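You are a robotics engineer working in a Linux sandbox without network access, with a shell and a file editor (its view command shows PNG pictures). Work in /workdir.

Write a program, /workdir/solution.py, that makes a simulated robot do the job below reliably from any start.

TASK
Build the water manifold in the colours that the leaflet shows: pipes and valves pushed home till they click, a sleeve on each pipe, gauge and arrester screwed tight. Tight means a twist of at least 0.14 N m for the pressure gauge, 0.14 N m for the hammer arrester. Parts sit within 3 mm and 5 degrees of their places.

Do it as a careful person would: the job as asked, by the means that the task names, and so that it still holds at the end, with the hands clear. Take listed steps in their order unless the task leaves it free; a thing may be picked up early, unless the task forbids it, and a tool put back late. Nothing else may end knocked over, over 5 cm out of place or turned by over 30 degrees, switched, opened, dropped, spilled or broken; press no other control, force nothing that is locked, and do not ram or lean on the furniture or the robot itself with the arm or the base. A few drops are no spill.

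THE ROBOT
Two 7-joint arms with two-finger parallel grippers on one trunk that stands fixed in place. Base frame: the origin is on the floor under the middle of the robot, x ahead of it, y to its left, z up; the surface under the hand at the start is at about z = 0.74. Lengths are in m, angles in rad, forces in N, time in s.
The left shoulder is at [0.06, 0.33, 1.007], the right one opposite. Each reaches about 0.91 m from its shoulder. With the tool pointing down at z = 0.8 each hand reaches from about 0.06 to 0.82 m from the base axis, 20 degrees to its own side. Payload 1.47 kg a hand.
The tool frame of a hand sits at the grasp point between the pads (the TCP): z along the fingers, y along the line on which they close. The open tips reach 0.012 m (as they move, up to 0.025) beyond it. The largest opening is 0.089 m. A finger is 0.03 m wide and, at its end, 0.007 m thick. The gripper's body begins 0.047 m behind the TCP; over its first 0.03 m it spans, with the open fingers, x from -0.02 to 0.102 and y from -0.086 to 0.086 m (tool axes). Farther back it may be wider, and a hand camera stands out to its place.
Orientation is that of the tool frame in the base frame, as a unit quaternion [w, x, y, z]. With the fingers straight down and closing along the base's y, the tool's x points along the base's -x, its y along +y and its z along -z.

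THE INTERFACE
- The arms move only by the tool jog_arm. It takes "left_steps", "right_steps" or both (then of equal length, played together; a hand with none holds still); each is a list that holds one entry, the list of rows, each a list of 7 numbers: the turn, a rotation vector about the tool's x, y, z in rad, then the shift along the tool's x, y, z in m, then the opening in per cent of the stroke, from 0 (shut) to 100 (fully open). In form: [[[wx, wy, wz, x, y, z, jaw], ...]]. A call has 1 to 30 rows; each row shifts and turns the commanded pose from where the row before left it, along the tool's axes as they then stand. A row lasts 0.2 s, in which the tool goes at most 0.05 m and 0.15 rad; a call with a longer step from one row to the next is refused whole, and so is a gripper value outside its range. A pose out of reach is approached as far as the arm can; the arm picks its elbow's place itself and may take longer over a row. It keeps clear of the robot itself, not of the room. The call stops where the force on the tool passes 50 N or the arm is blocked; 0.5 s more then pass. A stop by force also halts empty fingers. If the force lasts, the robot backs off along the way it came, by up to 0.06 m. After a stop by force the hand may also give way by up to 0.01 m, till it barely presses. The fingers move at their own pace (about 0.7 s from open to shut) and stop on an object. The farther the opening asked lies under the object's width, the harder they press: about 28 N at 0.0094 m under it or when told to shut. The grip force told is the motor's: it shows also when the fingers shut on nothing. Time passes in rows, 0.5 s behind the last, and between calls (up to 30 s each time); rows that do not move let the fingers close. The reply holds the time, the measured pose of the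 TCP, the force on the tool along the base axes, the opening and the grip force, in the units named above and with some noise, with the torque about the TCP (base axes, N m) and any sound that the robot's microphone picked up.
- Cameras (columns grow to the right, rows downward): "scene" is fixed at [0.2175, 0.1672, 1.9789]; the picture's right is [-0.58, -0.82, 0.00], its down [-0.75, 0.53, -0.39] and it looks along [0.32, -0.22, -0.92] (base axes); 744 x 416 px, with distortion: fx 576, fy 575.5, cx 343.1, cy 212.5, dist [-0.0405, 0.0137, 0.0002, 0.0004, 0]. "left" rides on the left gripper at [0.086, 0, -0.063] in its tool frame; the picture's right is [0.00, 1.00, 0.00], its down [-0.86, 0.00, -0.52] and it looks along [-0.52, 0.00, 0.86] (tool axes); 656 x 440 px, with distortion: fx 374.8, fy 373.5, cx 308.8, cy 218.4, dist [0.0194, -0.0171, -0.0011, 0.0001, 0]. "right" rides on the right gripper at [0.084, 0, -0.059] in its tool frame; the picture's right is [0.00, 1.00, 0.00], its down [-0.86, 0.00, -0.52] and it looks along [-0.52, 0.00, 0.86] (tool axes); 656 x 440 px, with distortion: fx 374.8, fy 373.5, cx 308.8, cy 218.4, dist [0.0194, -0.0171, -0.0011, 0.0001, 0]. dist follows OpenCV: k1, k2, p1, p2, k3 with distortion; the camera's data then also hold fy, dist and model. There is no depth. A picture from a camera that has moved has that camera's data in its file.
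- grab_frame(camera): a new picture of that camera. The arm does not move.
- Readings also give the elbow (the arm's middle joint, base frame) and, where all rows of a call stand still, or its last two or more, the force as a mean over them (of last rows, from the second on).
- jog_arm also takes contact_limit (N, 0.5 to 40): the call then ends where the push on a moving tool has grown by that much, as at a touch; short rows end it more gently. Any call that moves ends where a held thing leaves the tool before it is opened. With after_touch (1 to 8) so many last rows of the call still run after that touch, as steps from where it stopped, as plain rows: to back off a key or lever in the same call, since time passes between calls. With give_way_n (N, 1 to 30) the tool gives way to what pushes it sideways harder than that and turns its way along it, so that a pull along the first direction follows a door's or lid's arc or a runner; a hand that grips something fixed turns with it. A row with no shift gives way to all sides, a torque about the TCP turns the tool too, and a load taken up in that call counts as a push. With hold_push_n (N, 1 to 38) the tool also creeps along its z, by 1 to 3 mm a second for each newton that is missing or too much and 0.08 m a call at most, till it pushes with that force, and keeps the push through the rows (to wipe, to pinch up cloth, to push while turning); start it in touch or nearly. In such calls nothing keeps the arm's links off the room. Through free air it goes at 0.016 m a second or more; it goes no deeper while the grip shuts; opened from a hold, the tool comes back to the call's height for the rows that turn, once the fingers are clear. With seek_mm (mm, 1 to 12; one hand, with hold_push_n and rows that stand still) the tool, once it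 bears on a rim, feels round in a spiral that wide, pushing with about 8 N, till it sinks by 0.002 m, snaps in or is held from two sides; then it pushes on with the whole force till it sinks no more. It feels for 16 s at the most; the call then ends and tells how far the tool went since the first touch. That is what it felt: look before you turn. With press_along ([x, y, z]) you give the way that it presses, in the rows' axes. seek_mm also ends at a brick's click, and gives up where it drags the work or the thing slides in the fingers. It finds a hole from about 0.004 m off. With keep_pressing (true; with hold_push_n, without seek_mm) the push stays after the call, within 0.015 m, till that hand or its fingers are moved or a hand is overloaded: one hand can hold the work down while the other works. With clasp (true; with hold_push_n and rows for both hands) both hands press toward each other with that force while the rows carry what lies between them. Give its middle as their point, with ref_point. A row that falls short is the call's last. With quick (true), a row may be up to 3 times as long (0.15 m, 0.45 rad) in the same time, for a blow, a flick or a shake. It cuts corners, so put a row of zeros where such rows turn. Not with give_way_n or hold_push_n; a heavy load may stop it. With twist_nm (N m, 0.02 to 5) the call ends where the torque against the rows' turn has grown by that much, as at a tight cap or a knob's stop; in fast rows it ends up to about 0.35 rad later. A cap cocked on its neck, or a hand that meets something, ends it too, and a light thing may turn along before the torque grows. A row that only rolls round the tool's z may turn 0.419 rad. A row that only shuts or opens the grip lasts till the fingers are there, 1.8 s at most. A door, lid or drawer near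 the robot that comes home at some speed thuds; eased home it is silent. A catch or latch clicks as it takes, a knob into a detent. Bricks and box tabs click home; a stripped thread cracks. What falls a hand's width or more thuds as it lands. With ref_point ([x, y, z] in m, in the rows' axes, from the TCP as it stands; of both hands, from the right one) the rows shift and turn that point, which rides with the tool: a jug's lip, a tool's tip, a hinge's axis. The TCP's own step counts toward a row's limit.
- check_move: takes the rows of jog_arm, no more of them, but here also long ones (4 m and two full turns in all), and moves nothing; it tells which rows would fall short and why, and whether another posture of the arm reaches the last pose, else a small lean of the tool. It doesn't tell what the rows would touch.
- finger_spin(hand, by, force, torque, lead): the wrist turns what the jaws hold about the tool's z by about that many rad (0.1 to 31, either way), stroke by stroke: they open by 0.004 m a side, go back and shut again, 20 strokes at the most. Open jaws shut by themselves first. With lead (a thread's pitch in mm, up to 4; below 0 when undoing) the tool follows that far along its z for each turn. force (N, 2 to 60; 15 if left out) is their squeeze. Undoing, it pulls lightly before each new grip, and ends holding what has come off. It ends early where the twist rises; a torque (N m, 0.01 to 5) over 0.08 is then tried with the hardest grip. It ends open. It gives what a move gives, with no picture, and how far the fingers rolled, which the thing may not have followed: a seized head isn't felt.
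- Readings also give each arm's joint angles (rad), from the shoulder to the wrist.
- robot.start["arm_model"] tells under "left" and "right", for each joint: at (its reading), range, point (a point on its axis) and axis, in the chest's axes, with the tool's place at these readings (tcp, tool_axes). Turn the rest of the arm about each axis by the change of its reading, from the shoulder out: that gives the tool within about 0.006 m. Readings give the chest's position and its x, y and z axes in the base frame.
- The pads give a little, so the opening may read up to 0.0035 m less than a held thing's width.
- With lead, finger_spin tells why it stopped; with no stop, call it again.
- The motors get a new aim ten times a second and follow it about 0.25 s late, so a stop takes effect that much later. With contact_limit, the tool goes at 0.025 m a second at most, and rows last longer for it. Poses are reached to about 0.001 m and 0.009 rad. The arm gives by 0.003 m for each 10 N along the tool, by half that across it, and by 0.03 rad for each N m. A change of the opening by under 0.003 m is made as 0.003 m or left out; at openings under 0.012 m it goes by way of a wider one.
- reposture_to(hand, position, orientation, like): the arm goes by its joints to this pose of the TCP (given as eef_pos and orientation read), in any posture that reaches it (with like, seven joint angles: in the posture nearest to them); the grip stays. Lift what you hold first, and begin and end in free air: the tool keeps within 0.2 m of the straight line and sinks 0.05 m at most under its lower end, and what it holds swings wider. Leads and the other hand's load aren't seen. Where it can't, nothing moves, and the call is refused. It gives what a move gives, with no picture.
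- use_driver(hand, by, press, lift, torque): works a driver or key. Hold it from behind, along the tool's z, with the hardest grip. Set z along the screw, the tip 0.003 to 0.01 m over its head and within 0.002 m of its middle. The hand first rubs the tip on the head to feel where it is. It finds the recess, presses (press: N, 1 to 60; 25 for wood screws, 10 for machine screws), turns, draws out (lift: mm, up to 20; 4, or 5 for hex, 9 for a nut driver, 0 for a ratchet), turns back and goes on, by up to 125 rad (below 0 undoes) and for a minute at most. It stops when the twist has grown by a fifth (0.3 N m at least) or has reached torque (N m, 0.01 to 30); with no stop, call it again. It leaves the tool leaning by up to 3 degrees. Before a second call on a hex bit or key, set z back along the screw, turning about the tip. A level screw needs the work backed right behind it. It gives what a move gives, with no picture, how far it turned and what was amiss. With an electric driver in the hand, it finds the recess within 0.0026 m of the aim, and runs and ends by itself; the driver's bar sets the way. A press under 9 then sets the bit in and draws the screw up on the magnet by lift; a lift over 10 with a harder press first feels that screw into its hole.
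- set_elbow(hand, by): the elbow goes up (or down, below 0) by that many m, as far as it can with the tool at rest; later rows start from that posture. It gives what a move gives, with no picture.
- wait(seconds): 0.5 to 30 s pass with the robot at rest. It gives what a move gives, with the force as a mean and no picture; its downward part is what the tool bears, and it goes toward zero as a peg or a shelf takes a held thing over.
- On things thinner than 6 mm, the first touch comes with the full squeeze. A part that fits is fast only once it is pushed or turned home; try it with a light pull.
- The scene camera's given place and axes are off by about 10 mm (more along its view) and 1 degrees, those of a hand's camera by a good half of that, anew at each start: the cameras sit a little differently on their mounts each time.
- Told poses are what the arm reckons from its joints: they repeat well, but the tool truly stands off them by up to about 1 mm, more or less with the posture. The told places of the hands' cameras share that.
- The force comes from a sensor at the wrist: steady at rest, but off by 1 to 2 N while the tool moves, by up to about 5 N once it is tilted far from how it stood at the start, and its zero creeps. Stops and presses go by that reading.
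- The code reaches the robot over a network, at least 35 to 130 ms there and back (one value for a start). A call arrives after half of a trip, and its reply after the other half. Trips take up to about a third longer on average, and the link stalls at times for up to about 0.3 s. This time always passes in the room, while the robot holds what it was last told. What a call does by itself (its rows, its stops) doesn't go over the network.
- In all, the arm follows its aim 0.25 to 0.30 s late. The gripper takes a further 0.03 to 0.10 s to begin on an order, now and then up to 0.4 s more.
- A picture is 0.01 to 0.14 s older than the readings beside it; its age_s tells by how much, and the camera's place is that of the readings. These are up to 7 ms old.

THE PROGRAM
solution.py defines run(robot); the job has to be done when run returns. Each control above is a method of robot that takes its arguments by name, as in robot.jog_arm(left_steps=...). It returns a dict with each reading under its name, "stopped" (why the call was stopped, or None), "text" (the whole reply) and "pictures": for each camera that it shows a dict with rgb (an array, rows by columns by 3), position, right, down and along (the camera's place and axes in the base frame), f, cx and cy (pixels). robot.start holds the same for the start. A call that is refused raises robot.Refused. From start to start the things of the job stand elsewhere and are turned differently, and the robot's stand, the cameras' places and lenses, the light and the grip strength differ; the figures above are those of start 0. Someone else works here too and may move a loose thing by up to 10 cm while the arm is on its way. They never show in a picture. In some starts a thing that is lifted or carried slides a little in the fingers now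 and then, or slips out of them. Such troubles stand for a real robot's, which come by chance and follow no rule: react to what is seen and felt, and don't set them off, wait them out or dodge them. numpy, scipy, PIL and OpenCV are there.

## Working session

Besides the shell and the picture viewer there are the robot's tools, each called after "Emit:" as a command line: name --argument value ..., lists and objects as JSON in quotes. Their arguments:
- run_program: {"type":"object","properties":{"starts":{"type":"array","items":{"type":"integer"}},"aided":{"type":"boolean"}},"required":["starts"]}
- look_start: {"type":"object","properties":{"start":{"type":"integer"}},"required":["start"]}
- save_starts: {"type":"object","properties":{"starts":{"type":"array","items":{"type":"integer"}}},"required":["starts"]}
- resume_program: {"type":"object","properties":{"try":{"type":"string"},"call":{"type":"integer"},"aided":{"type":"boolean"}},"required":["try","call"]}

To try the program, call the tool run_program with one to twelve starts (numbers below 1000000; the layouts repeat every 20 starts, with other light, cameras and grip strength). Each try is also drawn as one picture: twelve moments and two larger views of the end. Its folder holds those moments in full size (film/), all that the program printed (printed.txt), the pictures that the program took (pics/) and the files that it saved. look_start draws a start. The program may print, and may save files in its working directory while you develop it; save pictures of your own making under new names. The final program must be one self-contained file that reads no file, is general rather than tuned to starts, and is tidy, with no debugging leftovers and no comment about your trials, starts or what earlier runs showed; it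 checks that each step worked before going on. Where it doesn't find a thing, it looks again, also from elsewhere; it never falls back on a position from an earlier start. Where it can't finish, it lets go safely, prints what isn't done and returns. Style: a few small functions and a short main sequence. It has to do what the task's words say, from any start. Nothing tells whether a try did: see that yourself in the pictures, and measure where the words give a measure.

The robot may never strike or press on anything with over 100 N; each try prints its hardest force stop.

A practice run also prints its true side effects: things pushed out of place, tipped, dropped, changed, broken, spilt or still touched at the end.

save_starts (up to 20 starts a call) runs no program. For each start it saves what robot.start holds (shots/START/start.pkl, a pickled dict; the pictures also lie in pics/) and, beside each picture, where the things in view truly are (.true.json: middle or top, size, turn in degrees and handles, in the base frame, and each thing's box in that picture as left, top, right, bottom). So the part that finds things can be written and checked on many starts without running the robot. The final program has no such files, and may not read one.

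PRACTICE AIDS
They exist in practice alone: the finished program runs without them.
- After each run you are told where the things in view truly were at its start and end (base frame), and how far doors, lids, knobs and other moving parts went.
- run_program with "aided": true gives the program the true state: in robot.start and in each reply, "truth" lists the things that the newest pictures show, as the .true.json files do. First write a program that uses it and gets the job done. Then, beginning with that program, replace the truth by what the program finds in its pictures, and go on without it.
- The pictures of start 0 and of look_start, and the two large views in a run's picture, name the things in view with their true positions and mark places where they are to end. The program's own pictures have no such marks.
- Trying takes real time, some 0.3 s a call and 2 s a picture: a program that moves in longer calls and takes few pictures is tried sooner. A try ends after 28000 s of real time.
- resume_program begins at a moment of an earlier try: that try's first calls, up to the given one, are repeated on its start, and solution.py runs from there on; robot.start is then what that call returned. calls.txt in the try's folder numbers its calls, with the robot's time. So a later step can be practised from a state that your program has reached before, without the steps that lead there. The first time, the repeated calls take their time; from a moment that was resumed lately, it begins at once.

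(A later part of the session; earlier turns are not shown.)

```bash
cd /workdir; cat src/e_models.py src/f_fit.py src/g_things.py
```

```text
BARS, PORTS, THREAD = {"red": 45, "blue": -45}, (90, 30, -30), -105


def pipe_shape(colour):
    return Shape([Prism(colour, 8, -41.5, 41.5, sharp=False), Prism("any", 6.9, -45, -41.5),
                  Prism("white", 6.9, 44.9, 45), Prism("any", 4.7, -45.1, 45.1), Prism("any", 8.05, -21.5, -20.5)])


def sleeve_shape(colour):
    pale = colour == "white"
    return Shape([Prism(colour, 11.5, -10, 9.9, weight=0.25 if pale else 1), Prism(colour, 11.5, 9.9, 10),
                  Prism("shade" if pale else colour, 8.6, -10.1, 10.1, weight=0.6)], grain=0.002)


@cache
def handle_shape(colour):
    return Shape([Prism("brass", 4.7, 13, 21, 12, turn=(0, -90, 0), sharp=False),
                  Prism(colour, 3, -17.5, 17.5, 12, at=(-24.5, 0, 0), flat=(1.2, 2.4), weight=4, sharp=False)], 0.001)


@cache
def cap_shape(colour):
    return Shape([Prism(colour, 6, 34, 35.3), Prism("any", 13.5, -35, 35)], grain=0.002)


def valve_shape(colour):
    return Shape([Prism("brass", 13.5, -32, 32), Prism("any", 12.3, -35, 35), Prism(colour, 9.3, 34, 35.3, weight=3),
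                  Prism("any", 8.5, -35.1, -34), *handle_shape(colour).prisms])


def gauge_shape(_):
    return Shape([Prism("brass", 6.6, -34, -23), Prism("brass", 8.5, -23, -10), Prism("black", 25, -10, 10),
                  Prism("white", 23.5, 9, 10.3), Prism("grey", 24.8, -10.1, -9)])


def arrester_shape(_):
    body = [Prism("copper", *sizes, sharp=False) for sizes in ((10.5, -32, 52), (13, -23, 49))]
    return Shape([Prism("brass", 6.6, -52, -40), Prism("brass", 11.2, -41, -31), *body])


def port_shape(colour, at=(0, 0, 0)):
    return Shape([Prism("brass", 13, 50, 79, at=at), Prism(colour, 12.5, 79, 84, at=at),
                  Prism("any", 9.5, 83, 84.1, at=at)], grain=0.002)


def thread_shape(_, at=(0, 0, 0)):
    return Shape([Prism("brass", 11.2, 50, 72, at=at), Prism("any", 7.3, 71, 72.1, at=at)], grain=0.002)


def board_shape(_):
    prisms = [Prism("wood", (85, 170), 0, 12, 4), Prism("red", (10, 30), 11, 12.2, 4, at=(3, 30, 0)),
              Prism("blue", (10, 30), 11, 12.2, 4, at=(-73, 30, 0))]
    prisms += [Prism("grey", (75, 9), 12, 22, 4, at=(0, y, 0)) for y in (122, -68)]
    for colour, x in BARS.items():
        bar = dict(at=(x, 0, 39), turn=(-90, 0, 0))
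        prisms += [Prism("brass", 16, -128, 138, **bar), Prism("brass", 18, -138, -128, **bar),
                   Prism("brass", 20, 138, 157, **bar), Prism(colour, 14.5, 157, 168, **bar),
                   Prism(colour, 17.5, 114, 130, **bar), Prism(colour, 17.5, -76, -60, **bar)]
        prisms += thread_shape(None, (x, THREAD, 0)).prisms
        prisms += [prism for y in PORTS for prism in port_shape(colour, (x, y, 0)).prisms]
    return Shape(prisms, grain=0.008)


def rack_shape(_):
    return Shape([Prism("wood", (58, 108), 0, 30, 4)], grain=0.008)


def on_leaflet(right, up):
    """A point of the leaflet's face, in mm."""
    return up * np.sin(30 * RAD), -right, 2 + up * np.cos(30 * RAD)


def leaflet_shape(_):
    def patch(material, right, up, size, front):
        return Prism(material, size, front - 1, front, 4, at=on_leaflet(right, up), turn=(0, -60, 0))
    drawings = [patch("any", right, up, (22, 42), 0.1) for right in (-135, 0, 135) for up in (40, 128, 216)]
    foot = Prism("any", (90, 222), 0, 1, 4, at=(95, 0, 0))
    return Shape([patch("white", 0, 150, (150, 211.5), 0), patch("any", 0, 150, (150, 211.5), -1), *drawings,
                  patch("any", 135, 45.2, (30.8, 61.5), 0.2), foot], grain=0.008)


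def jaws_shape(opening, half_width, slabs, grain):
    """Both fingers, from slabs given by their thickness and by how far behind the tip they begin and end."""
    tip, half = 1000 * finger_reach(opening), 500 * opening
    return Shape([Prism("black", (half_width, thick / 2), tip - back, tip - front, 4, (0, side * (half + thick / 2), 0))
                  for side in (1, -1) for thick, front, back in slabs], grain)


def tip_shape(opening):
    return jaws_shape(opening, 15.2, ((2, 1, 30), (6.9, 2.1, 12)), 0.001)


def finger_shape(opening):
    return jaws_shape(opening, 15.5, ((7.5, 0, 14), (14, 14, 40), (24, 40, 55), (45, 55, 75)), 0.004)


# For each kind: its shape, the material that gives it away, and the ways it rests (tilt, roll about its axis).
KINDS = {
    "board": (board_shape, "blue", [(0, 0)]),
    "leaflet": (leaflet_shape, "white", [(0, 0)]),
    "rack": (rack_shape, "wood", [(0, 0)]),
    "port": (port_shape, None, [(0, 0)]),
    "thread": (thread_shape, "brass", [(0, 0)]),
    "pipe": (pipe_shape, None, [(0, 0), (90, 0)]),
    "gauge": (gauge_shape, "black", [(0, 0), (52, 0), (90, 0), (180, 0)]),
    "arrester": (arrester_shape, "copper", [(0, 0), (90, 0), (180, 0)]),
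    "valve": (valve_shape, None, [(0, 0), (90, 16), (90, 164), (180, 0)]),
    "sleeve": (sleeve_shape, None, [(0, 0), (90, 0)])}

# For each kind of part, the heights of its middle over the bench: where it meets its socket,
# how far it is lowered into it, and where it is home.
FITS = {"gauge": (0.106, 0.1003, 0.095), "arrester": (0.124, 0.1185, 0.1134), "pipe": (0.129, 0.1095, 0.106),
        "sleeve": (0.161, 0.101, 0.095), "valve": (0.186, 0.1665, 0.163)}
SCREWED = ("gauge", "arrester")


# ---------------------------------------------------------------- fitting shapes to pictures

DICE = np.random.default_rng(0)


def nudged(poses, steps):
    """Poses shifted and turned about their own origins, along the base axes."""
    result = frame(turn=steps[..., 3:]) @ poses
    result[..., :3, 3] = poses[..., :3, 3] + steps[..., :3]
    return result


def support(shape, poses, pictures, count=400):
    """For each pose: the pixels that agree with the pictures less those that don't, and all that show it."""
    rows, materials = shape.skin
    some = np.flatnonzero((materials != MATERIALS.index("any")) & shape.shown.any(0))
    stride = max(1, len(some) / count)
    some = some[np.int32(np.arange(0, len(some) - 0.5, stride))]
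    points, normals, shown = rows[some, :3], rows[some, 3:6], shape.shown[:, some] * stride
    placed, (gain, seen) = carry(poses, points), np.zeros((2, len(poses)))
    for picture in pictures:
        near = np.flatnonzero(np.all(np.abs(picture.project(poses[:, :3, 3])[0] - picture.lens[:2, 2]) < 520, axis=1))
        eyes = ((picture.camera[:3, 3] - poses[near, None, :3, 3]) @ poses[near, :3, :3])[:, 0]
        pixels, depths = picture.project(placed[near])
        v, u = picture.index(pixels)
        facing = np.maximum(0, eyes @ normals.T - (points * normals).sum(1)) * (depths < picture.depth[v, u] + 0.003)
        areas = shown[np.argmax(eyes @ shape.SIGHTS.T, axis=1)] * facing * 0.14 / np.maximum(depths, 0.03) ** 3
        gain[near] += (areas * picture.evidence[materials[some], v, u]).sum(1) / 100
        seen[near] += areas.sum(1)
    return gain, seen


def search(shape, poses, pictures, play):
    """The best pose near any of those given; the rows of `play` are the likely shifts and turns."""
    poses = poses[np.argsort(-support(shape, poses, pictures, 120)[0])]
    for keep, scale in ((24, 1), (12, 0.7), (6, 0.5), (3, 0.3), (2, 0.2), (1, 0.1)):
        poses = poses[:keep]
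        steps = DICE.normal(size=(len(poses), 240 // max(len(poses), 2), 6)) @ play * scale
        steps[:, 0] = 0
        tried = nudged(poses[:, None], steps)
        gains = support(shape, tried.reshape(-1, 4, 4), pictures)[0].reshape(tried.shape[:2])
        poses = tried[np.arange(len(poses)), gains.argmax(1)][np.argsort(-gains.max(1))]
    return poses[0]


def edge_offsets(shape, pose, picture, span):
    """Points of the outline, their normals in the picture, how far along these (px) an edge shows, and how clearly."""
    points, ways, materials = shape.outline((np.linalg.inv(pose) @ picture.camera)[:3, 3])
    pixels, depths = picture.project(carry(pose, points))
    run = picture.project(carry(pose, points + 1e-4 * ways))[0] - pixels
    normals = unit(run[:, ::-1] * (1, -1))
    reach = np.clip(span * picture.lens[0, 0] / np.median(depths), 1.2, 12)
    steps = np.arange(-np.ceil(reach) - 3, np.ceil(reach) + 3.1, 0.5)
    lines = np.float32(pixels[:, None] + steps[:, None] * normals[:, None])
    colours = cv2.remap(np.float32(picture.rgb), lines, None, cv2.INTER_LINEAR) / picture.arm.bench_colour
    change = np.linalg.norm(colours[:, 4:] - colours[:, :-4], axis=2)
    v, u = picture.index(lines)
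    own = picture.evidence[materials[:, None], v, u]
    fits = 0.6 + 0.004 * np.maximum(own[:, 8:], own[:, :-8])
    before, peak, after = change[:, 1:-3], change[:, 2:-2], change[:, 3:-1]
    worth = (peak > before) * (peak >= after) * np.sqrt(peak) * fits * np.exp(-(steps[4:-4] / reach) ** 2)
    best = np.arange(len(points)), worth.argmax(1)
    offsets = steps[4:-4][best[1]] + 0.25 * ((after - before) / np.maximum(2 * peak - before - after, 1e-6))[best]
    free = (depths < picture.depth[v, u][:, np.abs(steps) <= 3].min(1) + 0.004) & (worth[best] > 0.1)
    clarity = np.minimum(worth[best] / 0.5, 1) ** 2 * np.linalg.norm(run, axis=1) * depths / 0.0375
    return points, normals, offsets, clarity * free


def polish(shape, pose, pictures, play, spans=(0.003, 0.002, 0.001, 0.001)):
    """Moves the pose, as far as `play` lets it, till the shape's outline lies on the pictures' edges."""
    step = np.zeros(6)
    for span in spans:
        now = nudged(pose, step @ play)
        probes = nudged(pose, (step + 0.01 * np.eye(6)) @ play)
        found = []
        for picture in pictures:
            points, normals, offset, clarity = edge_offsets(shape, now, picture, span)
            moved = picture.project(carry(probes, points))[0] - picture.project(carry(now, points))[0]
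            found.append((100 * (moved * normals).sum(2).T, offset, clarity))
        rates, offsets, weights = map(np.concatenate, zip(*found))
        change = np.zeros(6)
        for scale in (400 * span, 0.8, 0.5):
            weighted = rates.T * weights * 0.2 / (1 + ((offsets - rates @ change) / (0.3 + scale)) ** 2)
            change = np.linalg.solve(weighted @ rates + np.eye(6), weighted @ offsets - step)
        step += change
    return nudged(pose, step @ play)


def agreement(shape, pose, poses, pictures):
    """For poses near `pose`: the share of the outline that runs along edges of the pictures."""
    total, length = np.zeros(len(poses)), 0.5
    for picture in pictures:
        points, ways, _ = shape.outline((np.linalg.inv(pose) @ picture.camera)[:3, 3])
        pixels, depths = picture.project(carry(pose, points))
        free = depths < picture.depth[picture.index(pixels)] + 0.004
        run = (picture.project(carry(pose, points + 1e-4 * ways))[0] - pixels)[free] @ (1, 1j)
        slopes = picture.slopes[picture.index(picture.project(carry(poses, points[free]))[0])]
        total -= (slopes @ (np.conj(run) ** 2 / (np.abs(run) + 1e-9))).real
        length += np.abs(run).sum()
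    return total / length


def settle(shape, pose, pictures, play):
    """The pose within the play whose outline the pictures bear out best, and how well they do."""
    steps = np.zeros((1, 6))
    for scale, count in ((1.3, 1500), (0.4, 500), (0.15, 300)):
        steps = np.vstack([steps, DICE.choice(steps, count) + scale * DICE.normal(size=(count, 6)) * play.any(1)])
        worth = agreement(shape, pose, nudged(pose, steps @ play), pictures) - 0.015 * (steps ** 2).sum(1)
        steps = steps[np.argsort(-worth)[:8]]
    pose = polish(shape, nudged(pose, steps[0] @ play), pictures, 0.5 * play, spans=(0.0007, 0.0005))
    return pose, agreement(shape, pose, pose[None], pictures)[0]


# ---------------------------------------------------------------- things on the bench

BENCH = np.array([0.43, 0.64])
CELL, CORNER, CELLS = 0.0015, np.array([0.15, -0.81]), (700, 1080)
SLIDING = np.diag([0.004, 0.004, 0, 0, 0, 0.12])
OVER = frame(turn=(np.pi, 0, 0))
LOOSE = np.diag([0.004, 0.004, 0.004, 0.2, 0.2, 0.2])


def cells(points):
    index = np.int32(np.clip((points[..., :2] - CORNER) / CELL + 0.5, 0, np.subtract(CELLS, 1)))
    return index[..., 0], index[..., 1]


def bench_middle(things):
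    """The board is screwed to the middle of the bench; till it is found, that is taken to be straight ahead."""
    boards = [thing.pose[:2, 3] for thing in things if thing.kind == "board" and thing.pose is not None]
    return boards[0] if boards else np.array([0.64, 0.0])


def inset(points, middle):
    """How far points lie within the bench's edges."""
    return (BENCH - np.abs(points[..., :2] - middle)).min(-1)


@cache
def shape_of(kind, colour):
    return KINDS[kind][0](colour)


class Thing:
    """A thing of the job and its pose, as far as that is known."""

    def __init__(self, kind, colour=None, pose=None):
        self.kind, self.colour, self.shape = kind, colour, shape_of(kind, colour)
        self.key = MATERIALS.index(colour or KINDS[kind][1])
        tilts, rolls = np.transpose(KINDS[kind][2]) * RAD
        self.rests = frame(turn=along(0, tilts)) @ frame(turn=along(2, rolls))
        self.pose, self.drawn = pose, None
        self.home, self.socket, self.needs, self.fitted = None, None, None, False

    def __str__(self):
        return f"{self.colour or ''} {self.kind}".strip()

    def is_due(self):
        """Whether the part that has to be there before it is fitted."""
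        return self.socket is not None and (self.needs is None or self.needs.fitted)

    @property
    def top(self):
        """The point of its upper side over its middle."""
        back = np.linalg.inv(self.pose)
        return self.pose[:3, 3] + UP * (1 - min(prism.entry(back[:3, 2], -back[:3, 2]) for prism in self.shape.prisms))

    def patches(self):
        """The heights of its upper side, piece by piece, as windows of the bench's grid."""
        if self.drawn is None or self.drawn[0] is not self.pose:
            back, patches = np.linalg.inv(self.pose), []
            for prism in self.shape.prisms:
                rows, columns = cells(carry(self.pose, np.vstack([prism.low, prism.high])))
                window = np.s_[rows.min():rows.max() + 1, columns.min():columns.max() + 1]
                sky = np.dstack([np.mgrid[window].transpose(1, 2, 0) * CELL + CORNER, 2 + 0 * np.mgrid[window][0]])
                patches.append((window, 2 - prism.entry(carry(back, sky), -back[:3, 2])))
            self.drawn = self.pose, patches
        return self.drawn[1]

    def match(self, pictures):
        """How well the pictures bear out its pose, from -1 to 1; 0 where they don't show it."""
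        gain, seen = support(self.shape, self.pose[None], pictures)
        return gain[0] / (seen[0] + 0.1 * self.shape.shown[:, self.shape.skin[1] == self.key].sum(1).mean())

    def check_cap(self, pictures, margin):
        """Turns a valve's pose end over end where the pictures show its cap at the other end."""
        if self.kind == "valve":
            gain, seen = support(cap_shape(self.colour), np.array([self.pose, self.pose @ OVER]), pictures)
            if gain[1] - gain[0] > margin * (seen.sum() + 40):
                self.pose = self.pose @ OVER

    def refine(self, pose, pictures, play):
        """Takes on the best pose near the one given; tells how well the edges and colours bear it out."""
        self.pose = search(self.shape, pose[None], pictures, play)
        showing = [picture for picture in pictures if self.match([picture]) > 0.05]
        if showing:
            self.pose = polish(self.shape, self.pose, showing, play)
            self.check_cap(showing, 0.0)
        colours = self.match(pictures)
        return (agreement(self.shape, self.pose, self.pose[None], pictures)[0] + colours / 2) * (colours > 0.15)


def relief(things):
    """A map of heights over the bench."""
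    heights = np.full(CELLS, TABLE, np.float32)
    for thing in things:
        for window, patch in thing.patches() if thing.pose is not None else ():
            heights[window] = np.maximum(heights[window], patch)
    return heights


def guesses(thing, pictures, others, tumble, count=6000):
    """Poses on bench, board or rack that put the thing's telling material where some picture shows that material."""
    floor = relief([other for other in others if other.kind in ("board", "rack")])
    middle, sightings = bench_middle(others), []
    for picture in pictures:
        v, u = np.nonzero((picture.evidence[thing.key] > 50) & (picture.depth > 0.13))
        spots = picture.on_plane(np.column_stack([u, v]), TABLE + 0.02)
        sightings += [np.hstack([spots, picture.camera[:3, 3] - spots])[inset(spots, middle) > 0.02]]
    spots, ways = np.split(DICE.choice(np.vstack([*sightings, np.ones(6)]), count), 2, axis=1)
    yaws = DICE.uniform(-1, 1, count) * (0.5 if thing.kind == "leaflet" else np.pi)
    rests = DICE.choice(thing.rests, count) @ frame(turn=DICE.normal(0, tumble, (count, 3)))
    poses = frame(turn=along(2, yaws)) @ rests
    skin, materials = thing.shape.skin
    marks = carry(poses, DICE.choice(skin[materials == thing.key, :3], (count, 1)))[:, 0]
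    lowest = (poses[:, 2, :3] @ thing.shape.corners[::3].T).min(1)
    level = TABLE + (DICE.uniform(0, 0.07, count) if tumble else DICE.choice([0, 0, 0.012, 0.03], count))
    sunk = 0.022 * (thing.kind == "pipe") * (level > TABLE + 0.02) * (poses[:, 2, 2] > 0.999)
    poses[:, :3, 3] = spots - marks + ways * ((level - sunk - lowest + marks[:, 2] - spots[:, 2]) / ways[:, 2])[:, None]
    if tumble:
        points = carry(poses, skin[::len(skin) // 60, :3])
        borne = np.abs((points[..., 2] - floor[cells(points)]).min(1)) < 0.008
    else:
        borne = np.abs(floor[cells(poses[:, :3, 3])] - level) < 0.002
    return poses[borne & (inset(poses[:, :3, 3], middle) > 0.03)]


def locate(thing, pictures, others):
    """Finds the thing among what the others don't account for; its pose is None where that fails."""
    def best_of(poses, play):
        if not len(poses):
            return 0, np.eye(4)
        return thing.refine(search(thing.shape, poses, pictures, play), pictures, play), thing.pose

    def distances(poses, pose):
        return np.linalg.norm(poses[:, :3, 3] - pose[:3, 3], axis=1)

    for picture, other in itertools.product(pictures, others):
        picture.account_for(other)
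    resting = guesses(thing, pictures, others, 0)
    resting = np.vstack([resting, [seat(thing, FITS[thing.kind][2])]]) if thing.is_due() else resting
    small = thing.kind in FITS
    poses, finds = np.vstack([resting, guesses(thing, pictures, others, 0.5)]) if small else resting, [(0.55, None)]
    for _ in range(5):
        if finds[-1][0] > 0.85:
            break
        likeness, pose = best_of(poses, LOOSE if small else 3 * SLIDING)
        level = best_of(resting[distances(resting, pose) < 0.025], SLIDING) if small else best_of(pose[None], SLIDING)
        if inset(pose[:3, 3], bench_middle(others)) > 0.04:
            finds.append(level if level[0] > likeness - 0.08 else (likeness, pose))
        poses = poses[distances(poses, pose) > 0.04]
    thing.pose = max(finds, key=lambda find: find[0])[1]
    if thing.pose is not None and not small:
        thing.pose = settle(thing.shape, thing.pose, pictures, np.diag([0.006, 0.006, 0, 0, 0, 0.02]))[0]
```

```bash
cd /workdir; cat src/h_room.py src/i_plan.py
```

```text
# ---------------------------------------------------------------- room for the hand

# Balls that cover the hand (x, y, z, radius) and points on the fingers (x, outward, behind the tip).
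PALM = np.array([*[(x, y, -55, 13) for x in (-12, 12) for y in (-40, -20, 0, 20, 40)],
                 (0, -30, -80, 32), (0, 30, -80, 32), (0, -15, -112, 46), (0, 15, -112, 46), (0, 0, -155, 50),
                 (0, 0, -200, 50), (0, 0, -250, 55), (90, 0, -78, 32), (60, 0, -115, 22)]) / 1000
FINGERS = np.array([(x, side * out, back, 1) for side in (1, -1) for x in (-15, -7.5, 0, 7.5, 15)
                    for out, back in ((0.01, 0), (7.5, 0), (7.5, 7), (0.01, 14), (14, 14), (14, 27), (24, 40),
                                      (45, 55), (45, 70))]) / 1000
SLANT, BENT = 1.4, 0.5


def hand_balls(tools, openings, widths):
    """The hand at many poses; the finger tips are taken as far out as they get when they close to the widths."""
    balls = np.tile(np.vstack([FINGERS, PALM]), (len(tools), 1, 1))
    balls[:, :len(FINGERS), 1] += np.sign(FINGERS[:, 1]) * np.reshape(openings, (-1, 1)) / 2
    balls[:, :len(FINGERS), 2] = finger_reach(np.reshape(widths, (-1, 1))) - FINGERS[:, 2]
    balls[..., :3] = carry(tools, balls[..., :3])
    return balls


def forearm_balls(arm, joints):
    points = arm.chain.forward(joints)[1]
    centres = points[:, 5:6] + np.array([[0], [0.25], [0.5], [0.75]]) * (points[:, 3:4] - points[:, 5:6])
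    return np.dstack([centres, np.full(centres.shape[:2], 0.072)])


class Room:
    """The free room over the bench, from maps of the greatest height within growing distances."""
    REACHES = np.array([0, 1, 2, 3, 4, 6, 8, 11, 15, 20, 26, 34, 44, 56, 66])

    def __init__(self, things, clutter=0.0):
        heights, layers = np.maximum(relief(things), np.float32(TABLE + clutter)), []
        heights[heights < TABLE + 1e-4] = 0
        for reach in range(self.REACHES[-1] + 1):
            layers += [np.float16(heights)] if reach in self.REACHES else []
            brush = cv2.getStructuringElement(cv2.MORPH_RECT if reach % 2 else cv2.MORPH_CROSS, (3, 3))
            heights = cv2.dilate(heights, brush)
        self.layers, self.inner = np.dstack(layers), np.float32([0, *(self.REACHES[:-1] + 0.5) * CELL])
        self.middle = bench_middle(things)

    def distance(self, points):
        """How far points are from the things; below 0 inside them."""
        above = np.float32(points[..., 2:3]) - self.layers[cells(points)]
        outside = np.sqrt((np.maximum(0, above) ** 2 + self.inner ** 2).min(-1))
        return np.minimum(outside, self.REACHES[-1] * CELL) + np.minimum(0, above[..., 0])

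    def slack(self, arm, balls, berth=0.0):
        """How far each set of balls stays from the things, the walls, the arm's own foot and the other arm at rest."""
        foot = np.linalg.norm(np.maximum(balls[..., :3] - arm.chain.points[1], (-9, -9, 0)), axis=-1) - 0.08
        other = np.maximum(arm.side * balls[..., 1] + 0.36, balls[..., 0] - 0.52) - berth
        walls = (BENCH + (self.middle - balls[..., :2]) * (1, -1)).min(-1)
        return (np.min([self.distance(balls), walls, foot, other], axis=0) - balls[..., 3]).min(-1)

    def leeway(self, arm, joints):
        """The slack of the whole arm with what it holds, in many postures; the bench is given a wider berth."""
        tools = arm.chain.forward(joints)[0]
        balls = [hand_balls(tools, arm.opening if arm.held else STROKE, 0.02), forearm_balls(arm, joints)]
        if arm.held:
            skin = arm.held.shape.skin[0]
            points = carry(tools @ np.linalg.inv(arm.grip), skin[::len(skin) // 80, :3])
            balls.append(np.dstack([points, np.zeros(points.shape[:2])]))
        balls = np.hstack(balls)
        return np.minimum(self.slack(arm, balls), ((balls[..., 2] - balls[..., 3]).min(1) - TABLE) / 4)

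    def exposure(self, arm, ways):
        """For ways given by their postures: how far the held part goes over tall things or the bench's edge."""
        places = (arm.chain.forward(ways.reshape(-1, 7))[0] @ np.linalg.inv(arm.grip))[:, :3, 3]
        places = (places * (1, 1, 0) + (TABLE + 0.05) * UP).reshape(*ways.shape[:-1], 3)
        risk = np.clip(2 - np.minimum(self.distance(places), inset(places, self.middle) - 0.08) / 0.04, 0, 1)
        return (np.linalg.norm(np.diff(places, axis=-2), axis=-1) * (risk[..., 1:] + risk[..., :-1]) / 2).sum(-1)

    def rate(self, arm, tools, openings, widths, headroom=0.0):
        """For each pose of the tool: how awkward it is (infinite if it can't be taken and left), and the posture."""
        costs, joints = np.full(len(tools), np.inf), np.zeros((len(tools), 7))
        wrists = tools[:, :3, 3] - 0.25 * tools[:, :3, 2]
        some = np.flatnonzero((tools[:, 2, 2] < -0.3) & (np.linalg.norm(wrists - arm.chain.points[0], axis=1) < 0.75))
        balls = hand_balls(tools[some], *(np.broadcast_to(size, len(tools))[some] for size in (openings, widths)))
        slack = np.where((balls[..., 2] - balls[..., 3]).min(1) > TABLE, self.slack(arm, balls, 0.05), -1)
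        some, slack = some[slack > 0], slack[slack > 0]
        if len(some):
            joints[some], strain = arm.chain.solve(tools[some])
            slack = np.minimum(slack, self.slack(arm, forearm_balls(arm, joints[some])))
            above = arm.chain.lift(raised(tools[some], headroom), max(0.06 - headroom, 0), SLANT)
            lifted, reached = arm.chain.follow(above, joints[some], rounds=12)
            possible = reached & (lifted[:, 3] > BENT) & (slack > 0)
            costs[some] = np.where(possible, strain + 2.5 * np.exp(-np.abs(slack) / 0.004), np.inf)
        return costs, joints

    def spots(self):
        """The freest place in each of several strips across the front of the bench."""
        x, y = np.mgrid[0.36:0.66:0.01, -0.415:0.42:0.01]
        grid = np.dstack([x, y, 0 * x + TABLE]).transpose(1, 0, 2).reshape(7, -1, 3)
        free, aside = self.distance(grid), np.abs(grid - grid.mean(1)[:, None])[..., 1]
        worth = np.minimum(free, 0.08) - 0.15 * np.abs(grid[..., 0] - 0.43) - 0.1 * aside
        best = np.arange(len(grid)), worth.argmax(1)
        return grid[best][free[best] > 0.03]


def overhead(arm, room, tool, joints, least):
    """The lowest pose over the tool's where the hand is free, and its posture."""
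    heights = least + np.arange(0, 0.2, 0.01)
    tools = np.vstack([arm.chain.lift(tool, heights, slant) for slant in (0, SLANT)])
    postures, reached = arm.chain.follow(tools, np.tile(joints, (len(tools), 1)))
    best = np.argmax(np.where(reached & (postures[:, 3] > BENT), np.minimum(room.leeway(arm, postures), 0.014), -1))
    return tools[best], postures[best]


def rise(arm, room, least=0.0):
    arm.move(overhead(arm, room, arm.pose, arm.joints, least)[0], 0.015)


def find_way(arm, room, goal):
    """Postures on a short, clear way to the goal; a held part is carried around the things rather than over them."""
    lifts, stops = np.array([0.04, 0.08, 0.14, 0.22]), [goal, arm.joints, arm.rest]
    detours = frame(0.16 * frame(turn=along(2, np.arange(8) * np.pi / 4))[:, :3, 0])
    for posture in (goal, arm.joints, (goal + arm.joints) / 2):
        tools = arm.chain.lift(arm.chain.forward(posture[None])[0], lifts, SLANT / 2)
        stops += [*arm.chain.follow(tools, np.tile(posture, (len(tools), 1)))[0]]
        if arm.held:
            tools = np.vstack([detours @ tools[0], detours @ tools[2]])
            postures, reached = arm.chain.follow(tools, np.tile(posture, (len(tools), 1)))
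            stops += [*postures[reached & (postures[:, 3] > BENT)]]
    costs, leeways = np.linalg.norm(np.array(stops)[:, None] - stops, axis=2) + 0.15, {}
    if arm.held:
        costs += 15 * room.exposure(arm, np.linspace(np.array(stops)[:, None], np.array(stops)[None], 12, axis=2))
    while True:
        onward, way = dijkstra(costs, indices=0, return_predecessors=True)[1], [1]
        while way[-1]:
            way.append(onward[way[-1]])
        if leeways.keys() >= set(itertools.pairwise(way)):
            break
        for a, b in set(itertools.pairwise(way)) - leeways.keys():
            leeways[a, b] = room.leeway(arm, between(stops[a], stops[b], 0.02))
            costs[b, a] += 0.02 * np.exp((0.018 - leeways[a, b]) / 0.004).sum()
    needed = min(0.006, room.leeway(arm, arm.joints[None])[0] - 0.001)
    if min(leeways[leg].min() for leg in itertools.pairwise(way)) < needed:
        raise Setback("there is no free way")
    return [stops[stop] for stop in way]


def travel(arm, room, goal):
    for leg in itertools.pairwise(find_way(arm, room, goal)):
        for posture in between(*leg, 1.2):
            arm.repose(posture)


def hover(arm, room, tool, joints, least):
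    travel(arm, room, overhead(arm, room, tool, joints, least)[1])


# ---------------------------------------------------------------- choosing grasps and moves

# Where along its axis a part may be taken (mm): the best place standing, the best lying, and others.
HEIGHTS = {"pipe": (20, 0, -20), "sleeve": (0, 0), "valve": (12, 0, 27), "gauge": (0, 0, -20),
           "arrester": (32, 5, -12, -42)}
LEANS = np.array([0, 10, -10, 20, -20, 30, -30, 45, -45, 60, -60]) * RAD
RELEASE = 0.01

Grasps = namedtuple("Grasps", "grip width opening cost style")
Move = namedtuple("Move", "cost arm grip width opening pick put place final")


def standing(thing, pose):
    return pose[2, 2] > 0.97 or (thing.kind == "sleeve" and pose[2, 2] < -0.97)


def spans(thing, grips, margin):
    """Where, along the closing line, the part begins and ends between the pads; and how far it reaches back."""
    points = carry(np.linalg.inv(grips), thing.shape.skin[0][::3, :3])
    inside = (np.abs(points[..., 0]) < 0.015 + margin) & (points[..., 2] < 0.024 + margin)
    return (np.where(inside, points[..., 1], 1).min(1), np.where(inside, points[..., 1], -1).max(1),
            np.where(np.abs(points[..., 0]) < 0.025, points[..., 2], 0).min(1))


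def grasps(thing, pose):
    """Ways to close the fingers, on a level line, across the part's axis."""
    heights, on_end = np.array(HEIGHTS[thing.kind]) / 1000, abs(pose[2, 2]) > 0.97
    round_ = on_end and thing.kind != "valve"
    offsets = np.arange(0, 360, 15) if round_ else (0, 20, -20, 90, 160, 180, 200, 270) if on_end else (0, 180, 90, 270)
    yaw, lean, height, depth = (grid.ravel() for grid in np.meshgrid(
        np.array(offsets) * RAD, LEANS, np.unique(heights), (0.016,) if standing(thing, pose) else (0.016, 0.023)))
    pads = carry(pose, along(2, height))
    tools = leaning(heading(pose[:3, 0 if on_end else 2]) + yaw, lean, pads) @ frame(along(2, -depth))
    floor = max(carry(pose, thing.shape.corners)[:, 2].min(), TABLE)
    tips = tools[:, 2, 3] - 0.0246 * np.cos(lean) - 0.015 * np.abs(np.sin(lean))
    lift = np.maximum(0, floor + 0.0018 - tips)
    grips = np.linalg.inv(pose) @ raised(tools, lift)
    (low, high, back), (firm_low, firm_high, _) = spans(thing, grips, 0.002), spans(thing, grips, -0.001)
    grips, widths = grips @ frame(along(1, (low + high) / 2)), high - low
    grips = grips @ frame(along(2, 0.0246 - finger_reach(np.clip(widths, 0, STROKE))))
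    best = heights[0] * np.sign(pose[2, 2]) if standing(thing, pose) else heights[1]
    costs = 12 * np.abs(height - best) + 40 * (depth - 0.016) + 15 * lift + 0.4 * lean ** 2
    styles = np.unique([yaw * (not round_), lean, height, depth], axis=1, return_inverse=True)[1].ravel()
    endwise = np.abs(grips[:, 2, 1]) > 0.5
    costs += endwise * (0.5 + 2 * np.abs(lean))
    firm = (widths > 0) & (widths < np.minimum(firm_high - firm_low + 0.004, 0.073)) & ~(endwise & (height != 0))
    keep = np.flatnonzero(firm & (back > -0.04))
    keep, tight = np.tile(keep, 2), np.repeat((0, 1), len(keep))
    openings = widths[keep] + np.where(tight, 0.007, 0.016)
    return Grasps(grips[keep], widths[keep], openings, costs[keep] + 0.8 * tight, styles[keep])


class Planner:
    """Finds the moves that bring one part from where it is into its socket."""

    def __init__(self, arms, thing, room, whim=0.0):
        self.arms, self.thing, self.room, self.whim = arms, thing, room, whim

    def picks(self, pose):
        """For each arm, the best grasp of each style that it can take, and the postures for them."""
        options = grasps(self.thing, pose)
        for arm in self.arms:
            costs, joints = self.room.rate(arm, pose @ options.grip, options.opening, options.width)
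            costs += options.cost + self.whim * DICE.random(len(costs))
            order = np.argsort(costs)[:np.isfinite(costs).sum()]
            best = order[np.unique(options.style[order], return_index=True)[1]]
            yield arm, Grasps(*(column[best] for column in options._replace(cost=costs))), joints[best]

    def ease_of_taking(self, pose):
        return min(options.cost.min(initial=np.inf) for _, options, _ in self.picks(pose))

    def put_aside(self, arm):
        """The best move that puts what the arm holds on the bench."""
        picks = [(arm, Grasps(arm.grip[None], *np.array([[arm.opening], [arm.opening], [0], [0]])), arm.joints[None])]
        move = min((self.best_move(picks, partial(places_for, spot), False) for spot in self.room.spots()
                    for places_for in (self.stood_at, self.laid_at)), key=lambda move: move.cost)
        if np.isinf(move.cost):
            raise Setback("there is no place to put it")
        return move

    def best_move(self, picks, places_for, final):
        """The cheapest pair of a grasp and one of the places that `places_for` gives for it."""
        mouth, bottom, _ = FITS[self.thing.kind]
        best, headroom = Move(np.inf, *[None] * 8), 0.018 + (mouth - bottom) * final
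        for arm, options, joints in picks:
            places, extra = places_for(options.grip)
            some = np.argsort(options.cost + extra)[:min(400 // places.shape[-3], np.isfinite(extra).sum())]
            if len(some):
                places = np.broadcast_to(places, (len(extra), *places.shape[-3:]))[some]
                widths = np.repeat(options.width[some], places.shape[1])
                tools = (places @ options.grip[some, None]).reshape(-1, 4, 4)
                costs, puts = self.room.rate(arm, tools, widths + RELEASE, widths, headroom)
                costs += np.repeat((options.cost + extra)[some], places.shape[1]) + self.whim * DICE.random(len(costs))
                places = places.reshape(-1, 4, 4)
                if not final:
                    costs[self.room.distance(carry(places, self.thing.shape.corners[::6])).min(1) < 0.012] = np.inf
                k = costs.argmin()
                g = some[k * len(some) // len(places)]
                if costs[k] < best.cost:
                    best = Move(costs[k], arm, options.grip[g], options.width[g], options.opening[g], joints[g],
                                puts[k], places[k], final)
        return best

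    def upright(self, place, grips, yaws):
        """The part standing at a place, turned by the yaws; how far the tool leans there."""
        flip = (grips[:, 2, 2] > 0) * (self.thing.kind == "sleeve")
        places = (place @ frame(turn=along(2, yaws))) @ frame(turn=along(0, np.pi * flip))[:, None]
        return places, np.arccos(np.clip(-(places[:, 0] @ grips)[:, 2, 2], -1, 1))

    def in_socket(self, grips):
        kind = self.thing.kind
        yaws = np.arange(0, 1 if kind == "valve" else 360, 20) * RAD
        places, lean = self.upright(seat(self.thing, FITS[kind][1]), grips, yaws)
        extra = np.where(lean < (2 if kind in SCREWED else 47) * RAD, 2.5 * lean ** 2, np.inf)
        if kind == "valve":
            extra += np.where(np.abs(grips[:, 1, 1]) > 0.9, 0.25 * (grips[:, 0, 0] > 0), np.inf)
        return places, extra

    def stood_at(self, spot, grips):
        place = frame(spot - self.thing.shape.corners[:, 2].min() * UP)
        places, lean = self.upright(place, grips, np.arange(0, 360, 30) * RAD)
        return places, np.where(lean < 68 * RAD, 0.3 * lean ** 2, np.inf)

    def laid_at(self, spot, grips):
        """The part lying at a spot with the fingers closing on a level line."""
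        up = unit(grips[:, :3, 2] * (-1, -1, 0) + 1e-6 * grips[:, :3, 0] * (1, 1, 0))
        lying = frame(turn=turn_of(np.stack([np.broadcast_to(UP, up.shape), np.cross(up, UP), up], 1)))
        lying = raised(lying, -carry(lying, self.thing.shape.corners)[..., 2].min(1))
        return frame(spot, along(2, np.arange(0, 360, 45) * RAD)) @ lying[:, None], np.zeros(len(grips))

    def plan(self, pose, stops=2, may_fit=True):
        """The first move of the best way, with at most so many stops on the bench, at the whole way's cost."""
        picks = list(self.picks(pose))
        best = self.best_move(picks if may_fit else [], self.in_socket, True)
        for places_for, further in ((self.stood_at, 0), (self.laid_at, 1))[:stops]:
            if best.cost > 2.5 + 3 * further:
                moves = [self.best_move(picks, partial(places_for, spot), False) for spot in self.room.spots()]
                for move in sorted(moves, key=lambda move: move.cost):
                    if move.cost + 1.5 < best.cost:
                        total = move.cost + 1.2 + self.plan(move.place, further).cost
                        best = move._replace(cost=total) if total < best.cost else best
        return best


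def seat(thing, height):
    """The part's pose over its socket, with its middle so high over the bench."""
    place = thing.home.copy()
    place[:3, 3] = *thing.socket.pose[:2, 3], TABLE + height
    return place
```

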